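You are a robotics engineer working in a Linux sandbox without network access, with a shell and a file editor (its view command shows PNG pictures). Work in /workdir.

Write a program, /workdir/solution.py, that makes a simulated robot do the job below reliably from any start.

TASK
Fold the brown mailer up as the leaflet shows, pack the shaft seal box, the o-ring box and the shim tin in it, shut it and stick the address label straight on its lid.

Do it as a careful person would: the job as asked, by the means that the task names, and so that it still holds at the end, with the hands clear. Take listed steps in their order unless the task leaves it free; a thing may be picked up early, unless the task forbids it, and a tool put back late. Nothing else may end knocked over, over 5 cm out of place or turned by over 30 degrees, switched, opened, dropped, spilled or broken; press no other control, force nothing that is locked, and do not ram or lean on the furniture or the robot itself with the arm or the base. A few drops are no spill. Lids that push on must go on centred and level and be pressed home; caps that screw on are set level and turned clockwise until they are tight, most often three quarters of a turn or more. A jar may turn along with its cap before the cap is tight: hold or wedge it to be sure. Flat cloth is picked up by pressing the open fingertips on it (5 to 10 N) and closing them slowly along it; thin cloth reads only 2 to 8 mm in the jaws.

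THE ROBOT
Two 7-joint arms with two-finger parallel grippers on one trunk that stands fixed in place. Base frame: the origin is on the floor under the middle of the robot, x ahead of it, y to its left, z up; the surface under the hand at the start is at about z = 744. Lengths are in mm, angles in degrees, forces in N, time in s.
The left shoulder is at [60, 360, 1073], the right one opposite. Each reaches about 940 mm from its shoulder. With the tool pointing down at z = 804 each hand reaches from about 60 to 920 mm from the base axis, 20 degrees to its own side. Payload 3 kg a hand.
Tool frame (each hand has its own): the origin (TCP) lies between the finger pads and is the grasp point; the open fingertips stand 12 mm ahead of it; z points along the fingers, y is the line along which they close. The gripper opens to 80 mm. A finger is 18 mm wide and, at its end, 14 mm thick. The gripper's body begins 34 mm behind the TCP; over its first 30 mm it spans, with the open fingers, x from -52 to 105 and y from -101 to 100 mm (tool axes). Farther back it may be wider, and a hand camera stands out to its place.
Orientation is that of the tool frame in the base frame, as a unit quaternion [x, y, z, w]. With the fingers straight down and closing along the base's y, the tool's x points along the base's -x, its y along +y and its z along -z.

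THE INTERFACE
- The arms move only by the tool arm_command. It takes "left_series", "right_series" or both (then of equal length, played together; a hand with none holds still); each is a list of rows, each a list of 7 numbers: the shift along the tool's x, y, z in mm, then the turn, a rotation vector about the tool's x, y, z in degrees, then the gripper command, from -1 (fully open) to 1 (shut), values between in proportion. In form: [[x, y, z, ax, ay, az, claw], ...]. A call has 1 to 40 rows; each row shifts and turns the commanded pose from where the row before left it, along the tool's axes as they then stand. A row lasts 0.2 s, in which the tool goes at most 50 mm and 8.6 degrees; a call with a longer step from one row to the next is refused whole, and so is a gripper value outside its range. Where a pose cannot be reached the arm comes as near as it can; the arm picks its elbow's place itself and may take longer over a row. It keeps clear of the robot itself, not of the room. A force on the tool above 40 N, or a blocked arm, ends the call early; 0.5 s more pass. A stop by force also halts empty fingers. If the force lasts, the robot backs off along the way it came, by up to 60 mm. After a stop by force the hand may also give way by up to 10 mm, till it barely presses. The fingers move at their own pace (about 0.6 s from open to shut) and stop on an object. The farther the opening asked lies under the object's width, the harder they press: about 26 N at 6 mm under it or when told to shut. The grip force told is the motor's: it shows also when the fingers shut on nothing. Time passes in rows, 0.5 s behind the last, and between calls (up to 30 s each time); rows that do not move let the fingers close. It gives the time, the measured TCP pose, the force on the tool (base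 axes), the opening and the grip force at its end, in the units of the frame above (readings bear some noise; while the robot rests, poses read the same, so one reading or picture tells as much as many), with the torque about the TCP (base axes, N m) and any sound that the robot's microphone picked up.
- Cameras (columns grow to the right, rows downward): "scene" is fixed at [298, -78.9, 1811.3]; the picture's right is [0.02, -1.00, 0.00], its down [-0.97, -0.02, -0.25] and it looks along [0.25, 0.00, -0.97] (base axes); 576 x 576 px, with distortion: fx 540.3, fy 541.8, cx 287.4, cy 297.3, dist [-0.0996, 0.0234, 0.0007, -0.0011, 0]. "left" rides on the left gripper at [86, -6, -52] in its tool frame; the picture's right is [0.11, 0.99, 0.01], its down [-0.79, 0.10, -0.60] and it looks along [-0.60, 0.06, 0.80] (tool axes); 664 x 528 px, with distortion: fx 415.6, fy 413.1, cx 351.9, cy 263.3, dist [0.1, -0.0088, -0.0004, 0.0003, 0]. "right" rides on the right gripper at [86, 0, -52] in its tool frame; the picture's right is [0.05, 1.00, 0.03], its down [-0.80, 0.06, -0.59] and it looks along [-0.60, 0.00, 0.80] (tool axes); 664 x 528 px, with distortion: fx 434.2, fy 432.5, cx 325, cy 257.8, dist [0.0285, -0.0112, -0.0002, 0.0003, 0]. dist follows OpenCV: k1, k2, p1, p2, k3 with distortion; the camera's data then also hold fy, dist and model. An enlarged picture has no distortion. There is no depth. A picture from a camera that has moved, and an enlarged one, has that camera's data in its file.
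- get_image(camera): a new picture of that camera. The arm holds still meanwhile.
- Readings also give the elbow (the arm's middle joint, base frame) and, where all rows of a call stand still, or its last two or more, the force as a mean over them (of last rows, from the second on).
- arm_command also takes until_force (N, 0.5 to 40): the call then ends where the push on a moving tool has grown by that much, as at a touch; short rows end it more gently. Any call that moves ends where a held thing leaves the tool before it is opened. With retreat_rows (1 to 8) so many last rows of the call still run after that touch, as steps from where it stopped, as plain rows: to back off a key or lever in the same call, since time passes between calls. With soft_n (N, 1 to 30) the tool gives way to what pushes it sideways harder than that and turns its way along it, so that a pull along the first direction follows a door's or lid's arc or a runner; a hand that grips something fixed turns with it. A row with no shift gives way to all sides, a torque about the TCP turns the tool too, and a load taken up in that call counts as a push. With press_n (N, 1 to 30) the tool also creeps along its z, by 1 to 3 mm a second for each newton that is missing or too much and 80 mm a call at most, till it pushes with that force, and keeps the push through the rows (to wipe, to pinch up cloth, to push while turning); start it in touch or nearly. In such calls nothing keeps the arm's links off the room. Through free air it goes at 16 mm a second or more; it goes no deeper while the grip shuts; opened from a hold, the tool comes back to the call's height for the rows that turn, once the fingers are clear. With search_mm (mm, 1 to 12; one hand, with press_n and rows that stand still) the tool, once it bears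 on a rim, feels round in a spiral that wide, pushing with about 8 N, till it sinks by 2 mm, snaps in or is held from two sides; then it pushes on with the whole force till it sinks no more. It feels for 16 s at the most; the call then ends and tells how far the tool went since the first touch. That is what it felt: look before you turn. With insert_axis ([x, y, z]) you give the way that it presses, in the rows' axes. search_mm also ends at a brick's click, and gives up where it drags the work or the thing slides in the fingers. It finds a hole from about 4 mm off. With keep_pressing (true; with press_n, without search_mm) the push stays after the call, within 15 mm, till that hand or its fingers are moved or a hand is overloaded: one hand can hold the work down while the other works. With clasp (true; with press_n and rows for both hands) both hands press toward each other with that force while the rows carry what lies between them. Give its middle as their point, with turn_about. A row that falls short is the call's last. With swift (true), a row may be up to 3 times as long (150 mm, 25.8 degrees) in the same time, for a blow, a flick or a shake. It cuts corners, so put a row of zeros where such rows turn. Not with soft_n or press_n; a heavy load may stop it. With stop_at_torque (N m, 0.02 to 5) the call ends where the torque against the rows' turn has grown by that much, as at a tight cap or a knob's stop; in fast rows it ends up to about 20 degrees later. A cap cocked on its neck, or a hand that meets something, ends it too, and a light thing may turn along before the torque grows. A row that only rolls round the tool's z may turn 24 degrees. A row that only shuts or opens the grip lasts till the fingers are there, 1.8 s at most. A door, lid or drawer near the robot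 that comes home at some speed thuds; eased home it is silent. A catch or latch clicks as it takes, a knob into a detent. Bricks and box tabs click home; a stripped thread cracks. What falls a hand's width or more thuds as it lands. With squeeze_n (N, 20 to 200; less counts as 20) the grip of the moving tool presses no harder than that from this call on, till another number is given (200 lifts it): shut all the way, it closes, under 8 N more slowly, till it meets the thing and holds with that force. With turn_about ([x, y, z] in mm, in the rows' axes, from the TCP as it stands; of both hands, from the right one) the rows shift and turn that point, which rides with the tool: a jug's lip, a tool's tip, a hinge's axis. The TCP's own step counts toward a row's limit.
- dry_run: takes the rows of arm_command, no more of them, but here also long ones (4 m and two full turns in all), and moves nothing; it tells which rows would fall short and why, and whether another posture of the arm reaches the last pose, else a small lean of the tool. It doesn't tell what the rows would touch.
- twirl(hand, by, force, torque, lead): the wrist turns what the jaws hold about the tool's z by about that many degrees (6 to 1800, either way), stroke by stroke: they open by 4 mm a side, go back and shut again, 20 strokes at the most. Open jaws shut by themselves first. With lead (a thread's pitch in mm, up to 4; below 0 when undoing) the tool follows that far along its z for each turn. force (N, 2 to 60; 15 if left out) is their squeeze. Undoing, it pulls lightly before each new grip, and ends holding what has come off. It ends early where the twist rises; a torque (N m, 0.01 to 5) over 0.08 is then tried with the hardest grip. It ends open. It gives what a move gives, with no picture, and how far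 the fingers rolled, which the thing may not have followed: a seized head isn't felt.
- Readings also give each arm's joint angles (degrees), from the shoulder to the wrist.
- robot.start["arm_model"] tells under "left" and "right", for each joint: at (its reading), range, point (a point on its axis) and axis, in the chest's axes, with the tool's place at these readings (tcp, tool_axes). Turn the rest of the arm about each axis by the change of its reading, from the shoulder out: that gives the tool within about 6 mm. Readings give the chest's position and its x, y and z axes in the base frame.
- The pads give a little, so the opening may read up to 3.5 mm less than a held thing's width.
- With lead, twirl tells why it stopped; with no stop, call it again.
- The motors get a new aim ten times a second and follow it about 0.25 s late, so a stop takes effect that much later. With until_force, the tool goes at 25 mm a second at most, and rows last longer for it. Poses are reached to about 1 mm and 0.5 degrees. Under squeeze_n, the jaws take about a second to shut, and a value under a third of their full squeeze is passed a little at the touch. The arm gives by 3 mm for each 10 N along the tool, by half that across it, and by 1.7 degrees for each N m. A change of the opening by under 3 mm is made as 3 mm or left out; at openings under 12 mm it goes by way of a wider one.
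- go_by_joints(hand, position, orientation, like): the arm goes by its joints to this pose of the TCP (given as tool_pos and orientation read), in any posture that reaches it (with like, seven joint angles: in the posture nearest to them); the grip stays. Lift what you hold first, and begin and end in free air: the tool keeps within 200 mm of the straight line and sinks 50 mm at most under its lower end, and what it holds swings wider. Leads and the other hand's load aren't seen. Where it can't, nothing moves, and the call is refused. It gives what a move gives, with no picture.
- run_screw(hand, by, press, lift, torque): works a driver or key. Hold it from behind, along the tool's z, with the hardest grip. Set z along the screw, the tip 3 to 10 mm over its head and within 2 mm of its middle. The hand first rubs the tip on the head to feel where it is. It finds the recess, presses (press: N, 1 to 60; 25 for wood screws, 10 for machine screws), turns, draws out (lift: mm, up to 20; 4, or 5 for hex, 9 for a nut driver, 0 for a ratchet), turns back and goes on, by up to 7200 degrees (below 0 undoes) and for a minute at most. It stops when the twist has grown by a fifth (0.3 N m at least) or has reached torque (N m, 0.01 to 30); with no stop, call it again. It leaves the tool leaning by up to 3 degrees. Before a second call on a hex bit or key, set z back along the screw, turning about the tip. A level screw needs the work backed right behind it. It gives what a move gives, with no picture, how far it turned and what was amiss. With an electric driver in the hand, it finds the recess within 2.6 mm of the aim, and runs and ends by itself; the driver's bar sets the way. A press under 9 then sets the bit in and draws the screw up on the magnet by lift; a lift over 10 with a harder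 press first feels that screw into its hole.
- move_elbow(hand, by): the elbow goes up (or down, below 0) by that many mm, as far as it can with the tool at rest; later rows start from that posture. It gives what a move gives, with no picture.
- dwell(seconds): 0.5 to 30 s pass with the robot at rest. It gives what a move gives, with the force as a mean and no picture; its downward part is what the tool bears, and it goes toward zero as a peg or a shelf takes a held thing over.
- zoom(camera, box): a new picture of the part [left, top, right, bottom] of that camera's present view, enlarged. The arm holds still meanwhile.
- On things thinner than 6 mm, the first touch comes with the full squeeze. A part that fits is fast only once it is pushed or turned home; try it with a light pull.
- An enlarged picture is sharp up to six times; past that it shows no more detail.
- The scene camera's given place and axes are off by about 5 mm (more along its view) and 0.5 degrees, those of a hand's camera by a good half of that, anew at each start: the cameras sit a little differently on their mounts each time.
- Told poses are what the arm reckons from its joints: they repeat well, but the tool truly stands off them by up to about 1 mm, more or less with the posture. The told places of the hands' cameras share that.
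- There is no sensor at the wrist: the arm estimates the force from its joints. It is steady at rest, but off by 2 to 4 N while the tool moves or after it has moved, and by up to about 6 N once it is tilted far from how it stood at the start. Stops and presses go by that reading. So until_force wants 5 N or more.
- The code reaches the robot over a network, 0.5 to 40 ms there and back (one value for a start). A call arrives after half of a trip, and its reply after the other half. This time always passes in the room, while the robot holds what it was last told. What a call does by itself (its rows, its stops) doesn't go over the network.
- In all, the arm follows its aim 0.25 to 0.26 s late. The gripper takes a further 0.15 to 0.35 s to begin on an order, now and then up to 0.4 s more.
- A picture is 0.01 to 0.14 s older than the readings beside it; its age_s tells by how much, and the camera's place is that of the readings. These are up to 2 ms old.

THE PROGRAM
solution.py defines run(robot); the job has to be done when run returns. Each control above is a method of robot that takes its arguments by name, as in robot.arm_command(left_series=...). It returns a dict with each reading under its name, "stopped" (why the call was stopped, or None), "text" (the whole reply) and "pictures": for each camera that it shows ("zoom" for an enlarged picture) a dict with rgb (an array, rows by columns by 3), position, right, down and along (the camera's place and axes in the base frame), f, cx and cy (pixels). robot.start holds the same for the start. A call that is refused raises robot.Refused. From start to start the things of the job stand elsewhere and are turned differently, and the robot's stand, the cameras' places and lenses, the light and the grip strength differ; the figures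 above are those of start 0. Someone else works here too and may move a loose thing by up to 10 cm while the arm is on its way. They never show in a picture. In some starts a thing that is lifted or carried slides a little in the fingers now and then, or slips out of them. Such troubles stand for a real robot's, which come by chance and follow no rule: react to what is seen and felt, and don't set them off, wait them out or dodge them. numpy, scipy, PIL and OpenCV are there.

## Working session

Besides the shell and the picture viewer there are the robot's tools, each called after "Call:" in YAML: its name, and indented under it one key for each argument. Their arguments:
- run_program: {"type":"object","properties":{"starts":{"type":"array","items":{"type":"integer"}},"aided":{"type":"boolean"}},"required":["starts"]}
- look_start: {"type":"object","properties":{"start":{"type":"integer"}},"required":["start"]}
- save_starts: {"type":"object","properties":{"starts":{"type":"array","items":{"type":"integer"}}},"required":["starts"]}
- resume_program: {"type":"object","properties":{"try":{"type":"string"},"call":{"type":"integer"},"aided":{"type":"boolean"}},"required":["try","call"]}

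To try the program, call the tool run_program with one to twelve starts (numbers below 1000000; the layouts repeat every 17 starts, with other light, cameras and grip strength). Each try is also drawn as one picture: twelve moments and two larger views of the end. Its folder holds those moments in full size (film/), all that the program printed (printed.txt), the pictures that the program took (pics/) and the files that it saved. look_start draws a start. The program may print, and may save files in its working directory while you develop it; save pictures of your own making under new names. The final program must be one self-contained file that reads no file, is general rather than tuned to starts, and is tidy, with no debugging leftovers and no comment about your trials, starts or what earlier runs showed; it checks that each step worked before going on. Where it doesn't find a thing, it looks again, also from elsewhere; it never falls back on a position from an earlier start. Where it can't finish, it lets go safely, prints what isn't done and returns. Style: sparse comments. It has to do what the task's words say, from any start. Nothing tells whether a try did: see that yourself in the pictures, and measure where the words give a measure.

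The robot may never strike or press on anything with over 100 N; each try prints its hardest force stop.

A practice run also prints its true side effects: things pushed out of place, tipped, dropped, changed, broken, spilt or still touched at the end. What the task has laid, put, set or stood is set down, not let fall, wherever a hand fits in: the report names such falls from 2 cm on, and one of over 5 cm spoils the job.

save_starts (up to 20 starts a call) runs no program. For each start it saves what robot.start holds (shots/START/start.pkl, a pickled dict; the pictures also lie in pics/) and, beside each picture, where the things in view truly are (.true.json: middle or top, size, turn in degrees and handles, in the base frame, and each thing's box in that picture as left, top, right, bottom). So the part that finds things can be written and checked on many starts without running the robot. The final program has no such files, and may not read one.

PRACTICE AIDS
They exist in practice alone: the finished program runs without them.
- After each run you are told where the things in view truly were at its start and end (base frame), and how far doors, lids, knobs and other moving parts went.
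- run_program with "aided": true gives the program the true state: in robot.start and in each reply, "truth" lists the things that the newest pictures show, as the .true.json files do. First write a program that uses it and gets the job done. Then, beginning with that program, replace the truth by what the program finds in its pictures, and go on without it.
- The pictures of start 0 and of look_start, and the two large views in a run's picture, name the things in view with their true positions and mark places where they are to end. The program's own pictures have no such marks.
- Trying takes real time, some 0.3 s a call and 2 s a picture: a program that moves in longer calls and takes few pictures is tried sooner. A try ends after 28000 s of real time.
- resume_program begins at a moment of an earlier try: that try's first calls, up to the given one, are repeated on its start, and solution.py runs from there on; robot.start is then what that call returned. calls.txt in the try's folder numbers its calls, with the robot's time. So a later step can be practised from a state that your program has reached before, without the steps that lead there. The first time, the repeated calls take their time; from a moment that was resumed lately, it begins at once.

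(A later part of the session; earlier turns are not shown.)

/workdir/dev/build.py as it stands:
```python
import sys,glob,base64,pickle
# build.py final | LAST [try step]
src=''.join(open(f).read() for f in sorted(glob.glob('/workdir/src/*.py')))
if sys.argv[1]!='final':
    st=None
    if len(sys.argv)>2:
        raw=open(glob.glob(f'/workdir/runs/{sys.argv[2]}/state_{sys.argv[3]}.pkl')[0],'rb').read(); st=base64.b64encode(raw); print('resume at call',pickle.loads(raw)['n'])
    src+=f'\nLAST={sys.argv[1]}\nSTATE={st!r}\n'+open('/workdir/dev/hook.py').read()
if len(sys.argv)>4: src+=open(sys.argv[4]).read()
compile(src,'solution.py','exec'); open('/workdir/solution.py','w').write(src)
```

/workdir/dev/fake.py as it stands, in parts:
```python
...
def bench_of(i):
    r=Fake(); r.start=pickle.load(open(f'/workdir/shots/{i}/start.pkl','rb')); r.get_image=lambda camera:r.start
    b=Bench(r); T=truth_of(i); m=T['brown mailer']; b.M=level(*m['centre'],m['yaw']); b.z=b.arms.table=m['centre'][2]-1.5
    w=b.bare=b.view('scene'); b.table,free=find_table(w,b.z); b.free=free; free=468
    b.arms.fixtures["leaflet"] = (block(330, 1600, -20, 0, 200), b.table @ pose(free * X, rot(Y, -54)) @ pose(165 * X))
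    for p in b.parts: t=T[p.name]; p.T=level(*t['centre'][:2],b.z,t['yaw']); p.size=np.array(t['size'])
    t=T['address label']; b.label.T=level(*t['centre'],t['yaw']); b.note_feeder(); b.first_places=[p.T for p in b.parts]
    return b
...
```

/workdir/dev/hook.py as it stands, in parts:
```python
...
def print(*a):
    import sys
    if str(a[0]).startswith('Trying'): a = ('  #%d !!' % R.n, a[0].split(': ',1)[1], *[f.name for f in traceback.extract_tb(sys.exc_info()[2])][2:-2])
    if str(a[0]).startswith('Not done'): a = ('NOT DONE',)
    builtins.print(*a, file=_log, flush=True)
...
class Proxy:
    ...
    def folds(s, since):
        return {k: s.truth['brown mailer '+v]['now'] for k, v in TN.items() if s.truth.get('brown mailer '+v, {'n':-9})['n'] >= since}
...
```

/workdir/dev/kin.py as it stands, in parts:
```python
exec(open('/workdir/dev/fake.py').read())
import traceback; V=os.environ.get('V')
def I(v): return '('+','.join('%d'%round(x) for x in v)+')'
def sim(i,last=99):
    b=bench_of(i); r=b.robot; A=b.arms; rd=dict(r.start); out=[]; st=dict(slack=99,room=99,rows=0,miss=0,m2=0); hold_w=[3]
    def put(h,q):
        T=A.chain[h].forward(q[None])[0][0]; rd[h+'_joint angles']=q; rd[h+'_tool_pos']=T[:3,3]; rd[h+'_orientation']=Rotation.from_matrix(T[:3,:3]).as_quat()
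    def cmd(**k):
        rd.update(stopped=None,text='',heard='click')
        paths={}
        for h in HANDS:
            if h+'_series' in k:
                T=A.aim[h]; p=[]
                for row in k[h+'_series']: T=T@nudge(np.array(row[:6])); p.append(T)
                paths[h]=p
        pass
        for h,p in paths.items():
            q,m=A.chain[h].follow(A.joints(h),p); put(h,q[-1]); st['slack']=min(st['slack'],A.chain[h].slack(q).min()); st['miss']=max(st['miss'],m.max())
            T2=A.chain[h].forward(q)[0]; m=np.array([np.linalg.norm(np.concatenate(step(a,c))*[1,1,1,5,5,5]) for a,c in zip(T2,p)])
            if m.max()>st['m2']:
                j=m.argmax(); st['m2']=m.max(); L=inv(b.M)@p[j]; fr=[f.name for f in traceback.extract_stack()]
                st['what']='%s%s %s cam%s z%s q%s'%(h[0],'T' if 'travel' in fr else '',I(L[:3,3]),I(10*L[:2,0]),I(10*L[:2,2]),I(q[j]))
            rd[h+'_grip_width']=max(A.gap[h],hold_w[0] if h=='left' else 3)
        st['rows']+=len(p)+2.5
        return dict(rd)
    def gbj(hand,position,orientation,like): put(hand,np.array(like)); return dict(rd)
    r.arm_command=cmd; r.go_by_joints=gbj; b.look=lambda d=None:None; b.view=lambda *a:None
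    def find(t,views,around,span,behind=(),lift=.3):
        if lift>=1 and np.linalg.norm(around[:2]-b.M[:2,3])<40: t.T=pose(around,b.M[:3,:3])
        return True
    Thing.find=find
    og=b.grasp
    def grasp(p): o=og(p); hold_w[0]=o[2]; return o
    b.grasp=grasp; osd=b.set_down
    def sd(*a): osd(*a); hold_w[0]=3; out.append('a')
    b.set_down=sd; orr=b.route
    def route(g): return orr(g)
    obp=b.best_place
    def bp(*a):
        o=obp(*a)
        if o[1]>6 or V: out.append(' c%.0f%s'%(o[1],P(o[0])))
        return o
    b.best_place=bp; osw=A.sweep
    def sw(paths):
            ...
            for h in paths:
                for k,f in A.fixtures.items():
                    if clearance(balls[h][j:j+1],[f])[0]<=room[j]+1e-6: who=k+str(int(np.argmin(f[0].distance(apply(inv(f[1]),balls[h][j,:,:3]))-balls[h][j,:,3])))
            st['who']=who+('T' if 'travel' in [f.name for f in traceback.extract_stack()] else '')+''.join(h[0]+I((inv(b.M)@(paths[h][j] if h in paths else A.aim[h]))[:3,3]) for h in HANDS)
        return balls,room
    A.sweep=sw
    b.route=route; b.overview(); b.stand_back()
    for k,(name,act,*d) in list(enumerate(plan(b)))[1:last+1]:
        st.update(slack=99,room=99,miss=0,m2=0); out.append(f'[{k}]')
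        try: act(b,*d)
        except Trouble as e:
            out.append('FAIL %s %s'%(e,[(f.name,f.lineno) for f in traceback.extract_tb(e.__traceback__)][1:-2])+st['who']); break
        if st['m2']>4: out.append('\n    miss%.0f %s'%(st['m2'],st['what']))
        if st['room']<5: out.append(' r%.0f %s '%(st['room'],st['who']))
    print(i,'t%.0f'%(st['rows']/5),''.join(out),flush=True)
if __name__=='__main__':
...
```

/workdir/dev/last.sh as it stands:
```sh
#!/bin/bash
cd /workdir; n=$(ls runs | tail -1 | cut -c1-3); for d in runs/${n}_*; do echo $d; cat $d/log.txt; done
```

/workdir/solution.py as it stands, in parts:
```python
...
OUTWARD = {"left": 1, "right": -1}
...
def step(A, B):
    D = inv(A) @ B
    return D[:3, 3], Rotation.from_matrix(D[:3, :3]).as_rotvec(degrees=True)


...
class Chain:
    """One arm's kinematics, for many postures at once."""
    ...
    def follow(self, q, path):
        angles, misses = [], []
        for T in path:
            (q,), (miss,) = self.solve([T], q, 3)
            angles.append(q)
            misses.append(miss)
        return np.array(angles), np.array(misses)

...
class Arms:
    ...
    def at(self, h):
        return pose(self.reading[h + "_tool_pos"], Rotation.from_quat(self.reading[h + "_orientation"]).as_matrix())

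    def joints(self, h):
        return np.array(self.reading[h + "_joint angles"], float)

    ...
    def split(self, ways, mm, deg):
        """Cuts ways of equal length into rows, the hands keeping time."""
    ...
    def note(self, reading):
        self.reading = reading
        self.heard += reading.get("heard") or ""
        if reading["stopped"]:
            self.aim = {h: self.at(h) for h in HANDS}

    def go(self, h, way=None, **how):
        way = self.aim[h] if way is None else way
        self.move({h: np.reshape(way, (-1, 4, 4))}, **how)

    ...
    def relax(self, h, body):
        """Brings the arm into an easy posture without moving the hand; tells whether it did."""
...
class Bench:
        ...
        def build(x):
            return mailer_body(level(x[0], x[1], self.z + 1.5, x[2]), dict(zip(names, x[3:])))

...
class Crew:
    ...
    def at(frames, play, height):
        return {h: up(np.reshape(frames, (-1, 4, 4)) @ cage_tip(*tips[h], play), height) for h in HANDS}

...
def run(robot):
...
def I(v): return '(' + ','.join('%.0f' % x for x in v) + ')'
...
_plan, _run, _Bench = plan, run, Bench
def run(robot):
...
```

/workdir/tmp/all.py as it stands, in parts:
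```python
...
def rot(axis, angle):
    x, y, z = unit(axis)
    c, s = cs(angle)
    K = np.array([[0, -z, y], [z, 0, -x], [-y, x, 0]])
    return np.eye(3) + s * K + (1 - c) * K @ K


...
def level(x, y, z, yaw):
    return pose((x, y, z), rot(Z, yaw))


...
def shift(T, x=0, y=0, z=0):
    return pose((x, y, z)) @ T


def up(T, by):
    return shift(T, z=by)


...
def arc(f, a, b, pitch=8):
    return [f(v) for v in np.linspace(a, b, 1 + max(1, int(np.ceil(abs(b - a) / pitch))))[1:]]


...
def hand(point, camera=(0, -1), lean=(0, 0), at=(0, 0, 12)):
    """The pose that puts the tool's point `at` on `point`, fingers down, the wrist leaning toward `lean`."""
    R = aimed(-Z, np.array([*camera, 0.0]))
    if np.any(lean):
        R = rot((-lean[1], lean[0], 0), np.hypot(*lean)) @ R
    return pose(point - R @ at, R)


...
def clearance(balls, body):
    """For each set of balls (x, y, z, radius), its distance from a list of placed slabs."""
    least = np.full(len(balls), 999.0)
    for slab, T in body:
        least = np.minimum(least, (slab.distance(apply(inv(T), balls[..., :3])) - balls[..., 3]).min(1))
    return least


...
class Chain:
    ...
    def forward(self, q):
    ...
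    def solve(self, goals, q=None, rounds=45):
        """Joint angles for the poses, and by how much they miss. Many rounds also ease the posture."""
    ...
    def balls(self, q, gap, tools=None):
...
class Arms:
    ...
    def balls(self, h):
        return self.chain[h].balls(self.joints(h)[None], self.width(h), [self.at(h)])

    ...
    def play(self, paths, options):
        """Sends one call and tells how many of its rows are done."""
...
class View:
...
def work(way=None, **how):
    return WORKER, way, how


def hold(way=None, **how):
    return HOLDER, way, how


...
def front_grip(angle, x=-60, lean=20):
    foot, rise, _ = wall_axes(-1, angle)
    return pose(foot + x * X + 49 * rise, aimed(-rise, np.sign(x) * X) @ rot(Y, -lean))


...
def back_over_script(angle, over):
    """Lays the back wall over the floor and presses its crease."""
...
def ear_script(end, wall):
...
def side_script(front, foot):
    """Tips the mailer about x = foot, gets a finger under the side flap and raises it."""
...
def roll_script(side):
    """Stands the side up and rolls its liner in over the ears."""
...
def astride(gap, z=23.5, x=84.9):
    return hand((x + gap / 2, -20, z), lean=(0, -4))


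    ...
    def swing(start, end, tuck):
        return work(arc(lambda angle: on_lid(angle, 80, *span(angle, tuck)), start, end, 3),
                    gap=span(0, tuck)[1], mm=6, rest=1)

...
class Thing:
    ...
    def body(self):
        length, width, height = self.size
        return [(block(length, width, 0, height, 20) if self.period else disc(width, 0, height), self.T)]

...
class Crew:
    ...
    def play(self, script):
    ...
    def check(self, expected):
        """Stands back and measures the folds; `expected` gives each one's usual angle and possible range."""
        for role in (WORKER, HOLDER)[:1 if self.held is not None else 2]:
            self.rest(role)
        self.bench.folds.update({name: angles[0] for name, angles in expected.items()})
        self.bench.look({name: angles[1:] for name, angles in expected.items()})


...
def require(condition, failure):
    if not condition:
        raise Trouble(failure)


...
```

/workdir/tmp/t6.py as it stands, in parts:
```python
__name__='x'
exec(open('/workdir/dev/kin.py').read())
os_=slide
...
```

```bash
cd /workdir && cat dev/fake.py && cat > tmp/t8.py <<'EOF'
exec(open('/workdir/dev/fake.py').read())
b=bench_of(0); np.set_printoptions(precision=0,suppress=True,linewidth=200)
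for h,T in (('left',level(520,60,745,-90)@front_grip(75)),('right',level(520,60,745,-90)@astride(10))):
    c=b.arms.chain[h]; q0=c.solve([T])[0][0]
    for sg in (1,-1):
        q=q0.copy(); n0=None
        for k in range(13):
            Tq,P,A=c.forward(q[None])
            if k%2==0: print(h,q,P[0,3])
            J=np.dstack([np.cross(A,Tq[:,None,:3,3]-P)/300,A])[0].T; n=np.linalg.svd(J)[2][-1]
            n=n*sg if n0 is None else n*np.sign(n@n0); n0=n
            q=c.solve([T],q+10*n,4)[0][0]
EOF
OMP_NUM_THREADS=1 python3 tmp/t8.py
```

```text
exec(open('/workdir/dev/vt.py').read())
import json,os
class Fake:
    class Refused(Exception): pass
def truth_of(i):
    T={}
    for j in (i,i+17,i+34):
        for f in glob.glob(f'/workdir/shots/{j}/pics/*.true.json'): T.update({t['name']:t for t in json.load(open(f))['things']})
    return T
def bench_of(i):
    r=Fake(); r.start=pickle.load(open(f'/workdir/shots/{i}/start.pkl','rb')); r.get_image=lambda camera:r.start
    b=Bench(r); T=truth_of(i); m=T['brown mailer']; b.M=level(*m['centre'],m['yaw']); b.z=b.arms.table=m['centre'][2]-1.5
    w=b.bare=b.view('scene'); b.table,free=find_table(w,b.z); b.free=free; free=468
    b.arms.fixtures["leaflet"] = (block(330, 1600, -20, 0, 200), b.table @ pose(free * X, rot(Y, -54)) @ pose(165 * X))
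    for p in b.parts: t=T[p.name]; p.T=level(*t['centre'][:2],b.z,t['yaw']); p.size=np.array(t['size'])
    t=T['address label']; b.label.T=level(*t['centre'],t['yaw']); b.note_feeder(); b.first_places=[p.T for p in b.parts]
    return b
P=lambda M:'(%.0f,%.0f,%.0f)'%(M[0,3],M[1,3],yaw_of(M))
left [  5.  26.  18. 154. -19. -20. -54.] [ 266.  318. 1323.]
left [ 12.  25.   8. 153. -31. -21. -43.] [ 263.  306. 1323.]
left [ 20.  26.  -1. 151. -42. -23. -32.] [ 260.  291. 1322.]
left [ 29.  27. -12. 149. -51. -25. -21.] [ 256.  272. 1319.]
left [ 39.  29. -23. 147. -59. -29. -12.] [ 250.  247. 1314.]
left [ 50.  32. -34. 145. -64. -33.  -3.] [ 241.  216. 1304.]
left [ 56.  35. -40. 144. -65. -33.   1.] [ 234.  197. 1296.]
left [  5.  26.  18. 154. -19. -20. -54.] [ 266.  318. 1323.]
left [ -2.  27.  26. 155.  -7. -20. -66.] [ 269.  329. 1322.]
left [ -7.  28.  34. 155.   6. -20. -78.] [ 273.  339. 1320.]
left [-12.  30.  42. 154.  19. -20. -90.] [ 279.  349. 1315.]
left [ -16.   33.   48.  153.   32.  -21. -102.] [ 286.  359. 1309.]
left [ -20.   36.   54.  150.   45.  -23. -115.] [ 296.  372. 1299.]
left [ -24.   42.   60.  148.   56.  -27. -128.] [ 310.  391. 1281.]
right [ 16.  32.  19. 126. -32.  23.  61.] [ 278. -272. 1300.]
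right [ 26.  30.   9. 127. -20.  21.  53.] [ 261. -248. 1305.]
right [ 36.  30.   1. 128.  -8.  19.  44.] [ 245. -225. 1306.]
right [ 46.  30.  -8. 128.   4.  19.  35.] [ 228. -204. 1306.]
right [ 56.  31. -16. 128.  16.  20.  27.] [ 210. -182. 1302.]
right [ 65.  33. -25. 127.  29.  22.  18.] [ 190. -160. 1296.]
right [ 75.  37. -33. 125.  41.  25.  10.] [ 168. -137. 1286.]
right [ 16.  32.  19. 126. -32.  23.  61.] [ 278. -272. 1300.]
right [  5.  35.  28. 125. -43.  26.  68.] [ 295. -299. 1292.]
right [ -5.  39.  38. 124. -54.  31.  75.] [ 312. -330. 1278.]
right [-14.  45.  48. 123. -64.  38.  80.] [ 330. -364. 1257.]
right [-22.  54.  57. 122. -73.  46.  84.] [ 346. -402. 1225.]
right [-29.  64.  65. 121. -82.  56.  86.] [ 358. -437. 1181.]
right [-33.  76.  72. 121. -91.  67.  86.] [ 364. -466. 1127.]
```

```bash
cd /workdir && dev/ed <<'EOF'
@@@
    press, grip = hand((-75, -5, 1.5)), front_grip(front)
===
    press, grip = hand((-50, -5, 1.5)), front_grip(front)
@@@
up(press, 120)], gap=30),
            hold(up(press, 25)), hold(up(press, -5), mm=4),
===
up(press, 120)], gap=80),
            hold(up(press, 25)), hold(up(press, -7), mm=4),
@@@
def lid_back_script(lid):
===
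def lid_forward_script(lid):
    """Pushes the lid forward, which stands the back wall upright again."""
    def push(angle):
        return hand(59 * Y + rot(X, angle) @ [45, 218, -1.5], (1, 0), (14, 0), (0, -20, 12))

    low = 68 + 0.7 * min(lid, 0)
    return [work(up(push(low), 60), gap=40, far=True), work(push(low)), work(arc(push, low, 98, 4), rest=16),
            work(arc(push, 98, 80, 4) + [shift(push(80), 30, 0, 60)])]


def lid_back_script(lid):
@@@
back_over_script(42, 166)
===
back_over_script(42, 156)
@@@
166 if folds["back"] < 65 else 170))
    folds.update({("back ear", side): -16 for side in (1, -1)})
    crew.check({"back": (94, 20, 125), "lid": (4, -15, 50), "front": (folds["front"], 40, 110)})
    require(85 < folds["back"] < 108, "the back wall does not stand")
===
156 if folds["back"] < 65 else 159))
    folds.update({("back ear", side): -14 for side in (1, -1)})
    crew.check({"back": (88, 20, 125), "lid": (4, -15, 50), "front": (folds["front"], 40, 110)})
    require(80 < folds["back"] < 108, "the back wall does not stand")
@@@
            crew.play(ear_script(end, wall))
    crew.check({"back": (84, 66, 100),
===
            crew.play(ear_script(end, wall))
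    if not second:
        crew.play(lid_forward_script(folds["lid"]))
    crew.check({"back": (87, 66, 100),
@@@
+ side_script(front, foot) + roll_script(48)
===
+ side_script(front, foot) + roll_script(48)
    plan += lid_back_script(4) if second else lid_forward_script(4)
EOF
cat >> dev/kin.py <<'EOF'
EOF
sed -i "s/^import traceback; V=os.environ.get('V')/import traceback; V=os.environ.get('V'); exec(os.environ.get('PRE',''))/" dev/kin.py
export OMP_NUM_THREADS=1
(time PRE="Chain.EASY=np.array([-18,52,57,128,-72,50,10.]);Chain.PULL=np.array([0.05,0.4,0.4,0.05,0.3,0.2,0.03])" python3 dev/kin.py "range(0,9)" > tmp/k1.txt 2>&1) 2>&1 | grep real &
PRE="Chain.EASY=np.array([-18,52,57,128,-72,50,10.]);Chain.PULL=np.array([0.05,0.4,0.4,0.05,0.3,0.2,0.03])" python3 dev/kin.py "range(9,17)" > tmp/k2.txt 2>&1; wait; cat tmp/k1.txt tmp/k2.txt | cut -c1-330
```

```text
real	3m3.089s
0 t677 [1][2]aaa[3][4]a[5][6]
    miss15 r (90,-37,51) cam(0,-9) z(0,3) q(-10,34,49,134,-84,39,119)[7][8]a[9]a[10]a[11][12]
1 t674 [1] c13(389,13,-85)aaa[2] c6(440,220,-105)[3][4][5][6][7][8]a[9]a[10]a[11][12]
    miss52 rT (530,104,205) cam(5,7) z(-8,2) q(-135,70,61,174,-118,9,-57)
2 t659 [1][2] c11(440,250,-105)[3]aa[4]a[5][6][7][8]a[9]a[10]a[11][12]
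    miss16 rT (219,-69,204) cam(9,1) z(-3,3) q(18,-8,17,162,-44,-3,5)
3 t713 [1] c7(357,-7,-86)aa
    miss6 lT (101,248,101) cam(-5,9) z(0,0) q(-48,12,60,152,-27,25,19)[2] c14(410,220,-105)[3][4]a[5][6]
    miss29 r (90,-37,51) cam(0,-9) z(0,3) q(-3,32,47,134,-81,39,119)[7]
    miss28 l (-90,-37,51) cam(0,-9) z(0,3) q(-35,29,59,150,-97,35,119)[8]a[9]a[10]a[11][12]
4 t665 [1] c16(368,-7,-100) c16(368,-13,-80)[2] c15(410,130,-90)aa
    miss9 rT (84,-89,200) cam(9,1) z(-3,2) q(-103,33,125,174,-60,12,-22)[3]
    miss13 lT (-142,-55,251) cam(-9,0) z(3,0) q(-113,65,125,174,-55,48,3)[4]a[5][6]
    miss28 r (90,-37,51) cam(0,-9) z(0,3) q(12,32,35,130,-76,36,119)[7]
    miss25 l (-90,-37,51) cam(0,-9) z(0,3) q(-45,36,63,151,-105,41,119)[8]a[9]a[10]a[11][12]
5 t702 [1]aaa
    miss7 lT (-55,-109,108) cam(-10,0) z(0,4) q(-113,-2,164,157,-76,21,35)[2] c18(440,190,-90)a
    miss9 rT (84,-89,111) cam(9,1) z(-3,2) q(-98,-6,129,171,-38,-22,-22)[3]a[4]a[5][6][7][8]a[9]a[10]a[11][12]
6 t662 [1][2] c7(440,250,-105)a
    miss6 lT (-511,-29,117) cam(5,-9) z(0,0) q(-85,-11,74,159,26,26,-6)[3]a[4]a
    miss4 l (-295,-97,65) cam(-9,-4) z(0,0) q(-90,2,85,172,-17,8,-38)[5][6][7][8]a[9]a[10]a
    miss12 l (-370,-190,40) cam(-5,-8) z(0,0) q(12,9,-25,167,46,7,-91)[11]
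    miss233 lT (-264,-91,322) cam(-8,-4) z(3,2) q(109,-15,-122,104,-164,-33,86)[12]
    miss572 lT (-58,84,195) cam(-5,6) z(5,-4) q(164,-59,-157,37,-164,-33,50)
7 t684 [1]aa[2] c16(440,250,-105)[3]a[4]a[5][6][7][8]a[9]a[10]a[11][12]
8 t690 [1] c19(413,98,-73)aa[2] c27(440,220,-90) c9(410,250,-90) c9(410,250,-90)aa[3]
    miss73 lT (-84,-89,111) cam(-9,1) z(3,2) q(-143,80,72,174,-100,56,-59)[4]a[5][6][7]
    miss17 lT (-90,-76,159) cam(0,-9) z(0,3) q(-12,-9,-1,169,-66,-5,54)[8]a[9]a[10]a[11][12]
9 t674 [1]a[2] c9(440,250,-105)a[3]a[4]a[5][6][7][8]a[9]a[10]a[11][12]
10 t658 [1][2] c15(500,100,-90)aa[3]a[4][5][6][7][8]a[9]a[10]a[11][12]
11 t655 [1][2] c34(560,10,-90) c10(590,10,-60) c9(590,10,-60)a[3][4]a[5][6][7][8]a[9]a[10]a[11][12]
    miss32 rT (339,160,188) cam(4,8) z(-9,2) q(-94,83,72,142,-107,8,-55)
12 t665 [1]aa[2]a[3][4][5][6]
    miss43 r (90,-37,51) cam(0,-9) z(0,3) q(-6,28,42,141,-87,33,119)[7][8]a[9]a[10]a[11][12]
    miss219 rT (294,59,322) cam(9,1) z(-4,0) q(-164,-16,157,98,-150,-33,82)
13 t712 [1]aa[2] c6(530,40,-60)aa[3]a[4][5][6][7][8]a[9]a[10]a[11][12]
14 t670 [1]a[2] c16(470,-80,-75) c6(530,70,-60)aaa[3][4][5][6][7][8]a[9]a[10]a[11][12]
15 t644 [1][2] c25(470,40,-75)[3]a
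    miss17 lT (-84,-89,111) cam(-9,1) z(3,2) q(-93,3,113,174,-31,-17,-38)[4]a[5][6]
    miss12 r (90,-37,51) cam(0,-9) z(0,3) q(18,41,39,116,-70,45,119)[7][8]a[9]a[10]a[11]
    miss10 l (-155,-72,118) cam(0,-10) z(0,3) q(-99,8,84,164,-53,1,22)[12]
16 t646 [1]a[2] c32(500,250,-120)[3][4]a[5][6][7][8]a[9]a[10]a[11][12]
```

```bash
cd /workdir && cat > tmp/x2.py <<'EOF'

Chain.EASY=np.array([-18,52,57,128,-72,50,10.]);Chain.PULL=np.array([0.05,0.4,0.4,0.05,0.3,0.2,0.03])
def _x(b):
    A=b.arms; A.fixtures={}
    def say(w,h): print(w,'t%.1f'%R.t,I(A.joints(h)),I(np.concatenate(step(A.aim[h],A.at(h)))*10),I(A.reading[h+'_elbow']),I(A.reading[h+'_ft_force']))
    for h,s in OUTWARD.items():
        T=hand((480,200*s,930),(-0.3,s)); A.go(h,T); say('at',h)
        print(A.relax(h,[])); say('relaxed',h)
        for k in range(2):
            p=[shift(T,5*(i%2)) for i in range(39)]; print(I(A.chain[h].follow(A.joints(h),p)[0][-1])); A.go(h,p); say('jiggle',h)
        if h=='left':
            for G in (hand((450,50*s,900),(-1,0),(-20,0)),hand((650,350*s,900),(1,s),(0,20*s)),T):
                p=A.split({h:[G]},20,5)[h]; print(I(A.chain[h].follow(A.joints(h),p)[0][-1]),I(A.chain[h].solve([G])[0][0])); A.go(h,p); say('go',h)
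            for by in (-40,60):
                A.note(R.move_elbow(hand=h,by=by)); say('elbow',h); print(A.reading['text'][:200])
    raise SystemExit
_Bench.survey=_x
EOF
python3 - <<'EOF'
import subprocess
subprocess.run('python3 dev/build.py 12 && cat tmp/x2.py >> solution.py && python3 -m py_compile solution.py && echo ok',shell=True)
EOF
```

```text
ok
```

Call:
run_program:
  starts: [14]
  aided: true

```text
start 14: the program ran to its end; ended at 57 s after 12 calls; force stops 0; side effects: none; picture: runs/075_start14/film.png
truly, at the start (base frame, mm): brown mailer middle [509.0, -57.0, 746.0], turned -81.0 degrees; shaft seal box middle [648.0, 323.0, 754.0], turned 12.0 degrees; brown mailer inside top [512.0, -56.0, 747.0], turned -81.0 degrees; o-ring box middle [796.0, 110.0, 752.0], turned 170.0 degrees; shim tin middle [636.0, 228.0, 753.0], turned 161.0 degrees; address label middle [618.0, -300.0, 819.0], turned -106.0 degrees; label feeder middle [656.0, -311.0, 782.0], turned -106.0 degrees; brown mailer right inner wall middle [539.0, -249.0, 746.0], turned to 0.0 degrees (shut 90.0, open 0.0); brown mailer right wall top middle [533.0, -215.0, 746.0], turned to 0.0 degrees (shut 90.0, open 0.0); brown mailer right outer wall middle [528.0, -180.0, 746.0], turned to -0.0 degrees (shut 90.0, open 0.0); brown mailer right back ear middle [615.0, -158.0, 746.0], turned to 0.0 degrees (shut 90.0, open 0.0); brown mailer right front ear middle [439.0, -186.0, 746.0], turned to -0.0 degrees (shut 90.0, open 0.0); brown mailer right lid wing middle [703.0, -133.0, 746.0], turned to 0.0 degrees (shut 90.0, open 0.0); brown mailer back wall middle [598.0, -43.0, 746.0], turned to -0.0 degrees (shut 90.0, open 0.0); brown mailer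 left inner wall middle [478.0, 135.0, 746.0], turned to 0.0 degrees (shut 90.0, open 0.0); brown mailer front wall middle [419.0, -71.0, 746.0], turned to 0.0 degrees (shut 90.0, open 0.0)
truly, at the end (base frame, mm): brown mailer middle [509.0, -57.0, 746.0], turned -81.0 degrees; shaft seal box middle [648.0, 323.0, 754.0], turned 12.0 degrees; brown mailer inside top [512.0, -56.0, 747.0], turned -81.0 degrees; o-ring box middle [796.0, 110.0, 752.0], turned 170.0 degrees; shim tin middle [636.0, 228.0, 753.0], turned 161.0 degrees; address label middle [618.0, -300.0, 819.0], turned -106.0 degrees; brown mailer right front ear middle [439.0, -186.0, 746.0], turned to -0.0 degrees (shut 90.0, open 0.0); brown mailer right outer wall middle [528.0, -180.0, 746.0], turned to -0.0 degrees (shut 90.0, open 0.0); brown mailer right wall top middle [533.0, -215.0, 746.0], turned to 0.0 degrees (shut 90.0, open 0.0); brown mailer left inner wall middle [478.0, 135.0, 746.0], turned to 0.0 degrees (shut 90.0, open 0.0); brown mailer right inner wall middle [539.0, -249.0, 746.0], turned to 0.0 degrees (shut 90.0, open 0.0); brown mailer left wall top middle [484.0, 101.0, 746.0], turned to 0.0 degrees (shut 90.0, open 0.0); brown mailer left outer wall middle [489.0, 67.0, 746.0], turned to -0.0 degrees (shut 90.0, open 0.0); brown mailer right back ear middle [615.0, -158.0, 746.0], turned to 0.0 degrees (shut 90.0, open 0.0); brown mailer front wall middle [419.0, -71.0, 746.0], turned to 0.0 degrees (shut 90.0, open 0.0); brown mailer left back ear middle [579.0, 72.0, 746.0], turned to 0.0 degrees (shut 90.0, open 0.0)
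truly, parts that move: brown mailer right inner wall turns from 90 (shut) to 0 (open) degrees: 0 at the start, 0 to 0 on the way, 0 at the end; brown mailer right wall top turns from 90 (shut) to 0 (open) degrees: 0 at the start, 0 to 0 on the way, 0 at the end; brown mailer right outer wall turns from 90 (shut) to 0 (open) degrees: -0 at the start, -0 to -0 on the way, -0 at the end; brown mailer right back ear turns from 90 (shut) to 0 (open) degrees: 0 at the start, 0 to 0 on the way, 0 at the end; brown mailer right front ear turns from 90 (shut) to 0 (open) degrees: -0 at the start, -0 to -0 on the way, -0 at the end; brown mailer right lid wing turns from 90 (shut) to 0 (open) degrees: 0 at the start, 0 to 0 on the way, 0 at the end; brown mailer back wall turns from 90 (shut) to 0 (open) degrees: -0 at the start, -0 to -0 on the way, -0 at the end; brown mailer left inner wall turns from 90 (shut) to 0 (open) degrees: 0 at the start, 0 to 0 on the way, 0 at the end
```

```bash
cd /workdir && dev/last.sh
```

```text
runs/075_start14
[0] #0 t0 
at t2.6 (12,-5,9,146,1,39,-53) (3,-3,0,-2,1,-1) (109,336,1395) (-2,2,1)
True
relaxed t5.8 (-74,50,96,141,-58,63,-12) (4,2,0,-1,-1,-2) (204,563,1284) (-1,1,0)
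(-74,49,96,141,-58,63,-12)
jiggle t14.2 (-74,49,96,141,-58,63,-12) (4,-5,1,-2,-0,-1) (204,562,1285) (0,2,1)
(-74,49,96,141,-58,63,-12)
jiggle t22.6 (-74,49,96,141,-58,63,-12) (-2,6,-2,-1,-1,-1) (204,562,1285) (-0,1,0)
(-41,21,79,142,-67,34,91) (-45,34,84,141,-77,46,96)
go t26.4 (-42,20,79,142,-66,34,91) (-2,5,-3,-1,-0,0) (208,382,1364) (-2,1,-0)
(-74,70,82,114,-57,64,-105) (-72,61,77,114,-48,58,-109)
go t32.3 (-74,70,82,113,-56,64,-105) (2,2,-2,-0,-3,1) (224,626,1169) (-0,1,2)
(-76,40,96,142,-50,56,-17) (-73,51,96,141,-60,64,-11)
go t35.5 (-76,40,96,142,-51,56,-16) (7,1,-1,-4,0,-3) (187,528,1322) (-2,1,-0)
elbow t36.5 (-74,50,96,141,-59,63,-11) (4,2,-2,-3,-0,-1) (204,563,1284) (0,1,1)
time: 36.5
left_tool_pos: [480.1, 200.4, 942.2]
left_orientation: [0.596, 0.803, 0.002, 0.002]
left_ft_force: [0.2, 0.6, 1.0]
left_wrist_torque: [-0.17, 0.15, 0.03]
left_grip_width: 80.0
left_gripper_
elbow t37.7 (-77,34,97,143,-45,52,-20) (-1,-1,-4,-3,1,-1) (177,506,1341) (-1,0,-0)
time: 37.7
left_tool_pos: [479.9, 199.9, 942.4]
left_orientation: [0.596, 0.803, 0.003, 0.001]
left_ft_force: [-1.0, 0.4, -0.1]
left_wrist_torque: [-0.15, -0.23, 0.23]
left_grip_width: 80.0
left_gripp
at t40.2 (15,-5,6,146,1,39,-53) (2,-2,0,0,0,-2) (111,-338,1395) (0,1,1)
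False
relaxed t40.2 (15,-5,6,146,1,39,-53) (2,-2,0,0,0,-2) (111,-338,1395) (0,1,1)
(15,-5,6,146,1,39,-53)
jiggle t48.6 (15,-5,6,146,1,39,-53) (-1,-5,-3,0,0,-0) (111,-338,1395) (1,-1,1)
(15,-5,6,146,1,39,-53)
jiggle t57.0 (15,-5,6,146,1,39,-53) (-1,-3,-1,0,0,-0) (111,-338,1395) (-1,1,1)
end #12 t57 cpu 1 real 38
```

```bash
cd /workdir && dev/ed <<'EOF'
@@@
    EASY = np.array([0, 15, 25, 130, -20, 40, 0.0])
    PULL = np.array([0.5, 0.2, 0.5, 0.1, 0.6, 0.1, 0.05])
===
    EASY = np.array([-18, 50, 57, 128, -65, 50, 10.0])
    PULL = np.array([0.05, 0.4, 0.4, 0.05, 0.3, 0.2, 0.03])
@@@
        self.low, self.high = np.transpose(model["range"])
===
        self.low, self.high = np.transpose(model["range"])
        self.least = self.low * [1, 0, 1, 1, 1, 0, 1]  # shoulder and wrist flip over at zero
@@@
4 * (q.clip(self.low + 15, self.high - 15) - q)
===
4 * (q.clip(self.least + 22, self.high - 22) - q)
@@@
    def follow(self, q, path):
...
        return np.minimum(q - self.low, self.high - q).min(-1)
===
    def follow(self, q, path):
        """Joint angles along the path, by how much they miss, and the rows at which the elbow has to swing."""
        angles, misses, pauses = [], [], []
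        for row, T in enumerate(path):
            (q,), (miss,) = self.solve([T], q, 3)
            if self.slack(q) < 7:
                (eased,), (error,) = self.solve([T], q, 25)
                if self.slack(eased) > self.slack(q) + 4:
                    q, miss = eased, error
                    pauses.append(row)
            angles.append(q)
            misses.append(miss)
        return np.array(angles), np.array(misses), pauses

    def slack(self, q):
        return np.minimum(q - self.least, self.high - q).min(-1)
@@@
            done = self.play({h: path[:40] for h, path in paths.items()}, options)
===
            pauses = {h: self.chain[h].follow(self.joints(h), path[:40])[2] for h, path in paths.items()}
            for h in paths:
                if 0 in pauses[h]:
                    self.swing_elbow(h, paths[h][0])
            count = min([row for rows in pauses.values() for row in rows if row] + [40])
            done = self.play({h: path[:count] for h, path in paths.items()}, options)
@@@
            q, miss = self.chain[h].follow(self.joints(h), path)
===
            q, miss, _ = self.chain[h].follow(self.joints(h), path)
@@@
    def relax(self, h, body):
...
        if miss > 2 or np.abs(easy - now).max() < 18:
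===
    def swing_elbow(self, h, T):
        """Moves the elbow up or down to where it is best for the nearby pose T."""
        chain = self.chain[h]
        postures = np.vstack([chain.solve([T], self.joints(h), rounds)[0] for rounds in (4, 8, 45)])
        start, first, end = chain.forward(postures)[1][:, 3, 2]
        if np.abs(postures[2] - postures[0]).max() > min(chain.slack(postures[0]), 14) and (first - start) * (end - start) > 0:
            with suppress(self.robot.Refused):
                self.note(self.robot.move_elbow(hand=h, by=float(end - start)))

    def relax(self, h, body):
        """Brings the arm into its easiest posture at the same pose; tells whether that took a move by joints."""
        self.swing_elbow(h, self.aim[h])
        T, now = self.aim[h], self.joints(h)
        (easy,), (miss,) = self.chain[h].solve([T])
        if miss > 2 or np.abs(easy - now).max() < 25:
@@@
import re
===
import re
from contextlib import suppress
EOF
python3 - <<'EOF'
s=open('/workdir/dev/kin.py').read()
s=s.replace("q,m=A.chain[h].follow(A.joints(h),p); put","q,m=raw(A.chain[h],A.joints(h),p); put")
s=s.replace("def sim(i,last=99):","""def raw(c,q,p):
    o=[]
    for T in p: (q,),(m,)=c.solve([T],q,3); o.append((q,m))
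    return map(np.array,zip(*o))
def sim(i,last=99):""")
s=s.replace("    def gbj(hand,position,orientation,like): put(hand,np.array(like)); return dict(rd)","""    def gbj(hand,position,orientation,like): put(hand,np.array(like)); out.append('J'); return dict(rd)
    def me(hand,by):
        c=A.chain[hand]; q=A.joints(hand); T,Pp,Ax=c.forward(q[None]); T=T[0]; goal=Pp[0,3,2]+by; st['el']=st.get('el',0)+1
        for k in range(60):
            Tq,Pp,Ax=c.forward(q[None]); n=np.linalg.svd(np.dstack([np.cross(Ax,Tq[:,None,:3,3]-Pp)/300,Ax])[0].T)[2][-1]
            qs=np.array([q,q+4*n,q-4*n]); j=np.abs(c.forward(qs)[1][:,3,2]-goal).argmin()
            if j==0 or (qs[j]>c.high).any() or (qs[j]<c.low).any(): break
            q=c.solve([T],qs[j],3)[0][0]
        put(hand,q); return dict(rd)
    r.move_elbow=me""")
s=s.replace("print(i,'t%.0f'%(st['rows']/5),","print(i,'t%.0f e%d'%(st['rows']/5,st.get('el',0)),")
s=s.replace("out.append(f'[{k}]')","out.append(f'.{k}')").replace("o[1]>6","o[1]>12")
open('/workdir/dev/kin.py','w').write(s)
EOF
cat > dev/kall.sh <<'EOF'
#!/bin/bash
cd /workdir; export OMP_NUM_THREADS=1
python3 dev/kin.py "range(0,9)" $1 > tmp/k1.txt 2>&1 &
python3 dev/kin.py "range(9,17)" $1 > tmp/k2.txt 2>&1; wait; cat tmp/k1.txt tmp/k2.txt | cut -c1-330
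EOF
chmod +x dev/kall.sh; dev/kall.sh
```

```text
Still running in the background as job /tmp/bash_jobs.1000/6f79c2c90a4c (pid 9111).
```

```bash
cd /workdir && sleep 100; cat tmp/k1.txt tmp/k2.txt | cut -c1-330
```

```text
0 t651 e20 JJ.1J
    miss8 lT (-114,-82,162) cam(-10,0) z(1,3) q(-48,-5,99,149,-32,16,-3).2J.3a.4a.5.6
    miss35 r (90,-37,51) cam(0,-9) z(0,3) q(-15,30,51,141,-88,37,119).7.8a.9a.10a.11.12
1 t678 e20 JJ.1 c13(389,13,-85)aaa.2.3J.4.5.6.7.8a.9a.10a.11.12
    miss63 rT (505,85,184) cam(6,6) z(-7,2) q(-130,74,66,174,-121,24,-39)
2 t668 e31 JJ.1.2.3a.4aa.5.6
    miss12 r (90,-37,51) cam(0,-9) z(0,3) q(23,32,27,126,-68,34,119).7.8a.9a.10a.11.12
3 t735 e35 JJ.1aaJ
    miss7 rT (55,-109,108) cam(10,0) z(0,4) q(-32,-5,100,155,-47,29,37).2 c14(380,100,-90).3a.4a.5.6
    miss19 r (90,-37,51) cam(0,-9) z(0,3) q(10,30,37,131,-73,36,119).7.8a.9a.10a.11.12
    miss21 r (405,174,86) cam(7,6) z(-7,5) q(-121,99,51,151,-160,22,-27)
4 t691 e32 JJ.1 c16(368,-7,-100) c16(368,-13,-80).2a
    miss6 rT (84,-89,200) cam(9,1) z(-3,2) q(-102,34,124,174,-61,13,-21).3a.4aa.5.6
    miss10 r (90,-37,51) cam(0,-9) z(0,3) q(26,31,24,126,-67,32,119).7.8a.9a.10a.11.12
    miss8 r (204,-94,181) cam(9,1) z(-3,3) q(-49,8,97,150,-83,16,50)
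5 t702 e13 JJ.1aaaJ.2a.3a.4a.5.6.7.8a.9a.10a.11.12
6 t666 e27 JJ.1.2a.3a.4a.5J.6
    miss22 r (90,-37,51) cam(0,-9) z(0,3) q(4,28,40,135,-77,35,119).7.8a.9a.10a.11.12
7 t686 e16 JJ.1aa.2.3a.4a.5.6.7.8a.9a.10a.11.12
8 t674 e25 JJ.1 c18(413,98,-73)aaJ.2 c13(440,130,-75).3a.4a.5.6.7.8a.9a.10a.11.12
9 t660 e16 JJ.1a.2a.3a.4.5.6.7.8a.9a.10a.11.12
10 t657 e13 JJ.1.2aa.3.4a.5.6.7.8a.9a.10a.11.12
```

```bash
cd /workdir && pkill -INT -f "kin.py" ; sleep 2; pkill -f kin.py; tail -22 tmp/k2.txt | grep -v "^ *[~^]" | cut -c1-150; export OMP_NUM_THREADS=1; timeout -s INT 80 python3 -c "
import faulthandler; faulthandler.dump_traceback_later(70)
import sys; sys.argv=['','[11]']; exec(open('dev/kin.py').read())" 2>&1 | grep "<string>" | head -12
```

```text
  File "/workdir/tmp/all.py", line 1345, in make_room
    grip = self.pick(part)
  File "/workdir/tmp/all.py", line 1315, in pick
    _, T, _, gap = self.grasp(part)
  File "/workdir/dev/kin.py", line 46, in grasp
    def grasp(p): o=og(p); hold_w[0]=o[2]; return o
  File "/workdir/tmp/all.py", line 1304, in grasp
    awkward = self.arms.strain({"left": T[None]}, {"left": 80})[0][0] - T[:3, 0] @ [-1.5, 1, 0]
  File "/workdir/tmp/all.py", line 457, in strain
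    balls[h] = self.chain[h].balls(q, gaps[h], poses)
  File "/workdir/tmp/all.py", line 299, in balls
    arm = [np.dstack([np.linspace(a, b, n, axis=1), np.full((len(q), n), r)]) for a, b, r, n in links]
    step == 0 if _mult_inplace else _nx.asanyarray(step == 0).any())
KeyboardInterrupt
  File "<string>", line 6 in raw
  File "<string>", line 22 in cmd
  File "<string>", line 70 in sim
  File "<string>", line 77 in <module>
  File "<string>", line 3 in <module>
  File "<string>", line 3, in <module>
  File "<string>", line 77, in <module>
  File "<string>", line 70, in sim
  File "<string>", line 46, in grasp
```

```bash
cd /workdir && dev/ed <<'EOF'
@@@
        while blocking := [part for part in self.loose if clearance(balls, part.body())[0] < margin]:
            part = min(blocking, key=lambda part: self.grasp(part)[0])
===
        unmoved = list(self.loose)
        while blocking := [part for part in unmoved if clearance(balls, part.body())[0] < margin]:
            part = min(blocking, key=lambda part: self.grasp(part)[0])
            unmoved.remove(part)
EOF
python3 - <<'EOF'
s=open('/workdir/dev/kin.py').read()
s=s.replace("    b.set_down=sd; orr=b.route","""    omr=b.make_room
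    def mr(balls,margin):
        omr(balls,margin); c=min([clearance(balls.reshape(1,-1,4),p.body())[0] for p in b.loose]+[99])
        if c<margin: out.append(' LEFT%.0f '%c)
    b.make_room=mr
    b.set_down=sd; orr=b.route""")
s=s.replace("        put(hand,q); return dict(rd)\n    r.move_elbow","        if V=='e': out.append('\\n e%s %.0f %s->%s'%(hand[0],by,I(A.joints(hand)),I(q)))\n        put(hand,q); return dict(rd)\n    r.move_elbow")
open('/workdir/dev/kin.py','w').write(s)
EOF
export OMP_NUM_THREADS=1; V=e python3 dev/kin.py "[0]" 6 & python3 dev/kin.py "[11]" 6; wait
```

```text
11 t479 e8 JJ.1.2aa LEFT12 .3a.4a.5.6
0 t448 e19 
 el 1 (0,-20,-15,138,-6,62,-48)->(-6,-20,-9,138,-4,62,-50)J
 er 1 (0,-20,-15,138,-6,62,-48)->(-6,-20,-9,138,-4,62,-50)J.1 c1(451,-56,-96) c1(451,-125,-86)
 er 94 (-93,68,85,152,-83,69,-42)->(-91,49,84,153,-73,52,-46)
 el 10 (-48,-5,99,149,-32,16,-3)->(-86,-1,136,148,-41,18,4)
 el 1 (-81,-19,141,138,-38,19,12)->(-84,-19,144,138,-40,20,13)J
    miss8 lT (-114,-82,162) cam(-10,0) z(1,3) q(-48,-5,99,149,-32,16,-3).2 c2(470,100,-90) c-1(451,-125,-86) c-1(451,-125,-86)
 er 0 (-75,11,76,173,-48,-14,-49)->(-72,11,72,172,-53,-14,-44)J
 er -62 (-80,56,61,158,-113,12,-12)->(-89,69,63,160,-110,25,-23)
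 er 104 (-89,70,87,148,-82,72,-36)->(-87,49,84,149,-70,53,-40)
 el -78 (-97,52,121,150,-35,51,-28)->(-86,69,115,148,-52,63,-15).3 c2(470,10,-75)a
 er -102 (-96,16,110,159,-24,25,21)->(-83,49,92,154,-66,48,49)
 er 64 (-45,79,80,103,-60,63,-56)->(-41,65,70,104,-44,53,-64)
 er -58 (-35,52,46,126,-57,10,-7)->(-46,65,58,123,-79,24,4).4 c1(470,10,-105)a
 el -93 (-120,53,123,150,-26,58,-52)->(-107,72,116,148,-45,70,-37)
 el -71 (-55,20,92,127,-19,53,33)->(-52,46,95,125,-46,66,51)
 el 64 (-48,79,80,104,-60,63,-58)->(-44,64,70,106,-43,53,-66)
 el -59 (-38,51,46,127,-56,10,-10)->(-49,65,58,124,-78,24,1).5 c-1(470,10,-105) c1(470,10,-75) c-1(470,10,-105)
 el -71 (-83,21,99,157,-67,16,45)->(-77,45,93,155,-85,37,54).6 c1(530,10,-90)
 er -68 (-109,10,138,159,-57,16,73)->(-70,39,99,155,-84,44,88)
 er 32 (-38,31,79,147,-80,46,119)->(-27,16,68,148,-69,33,115)
    miss35 r (90,-37,51) cam(0,-9) z(0,3) q(-15,30,51,141,-88,37,119)
```

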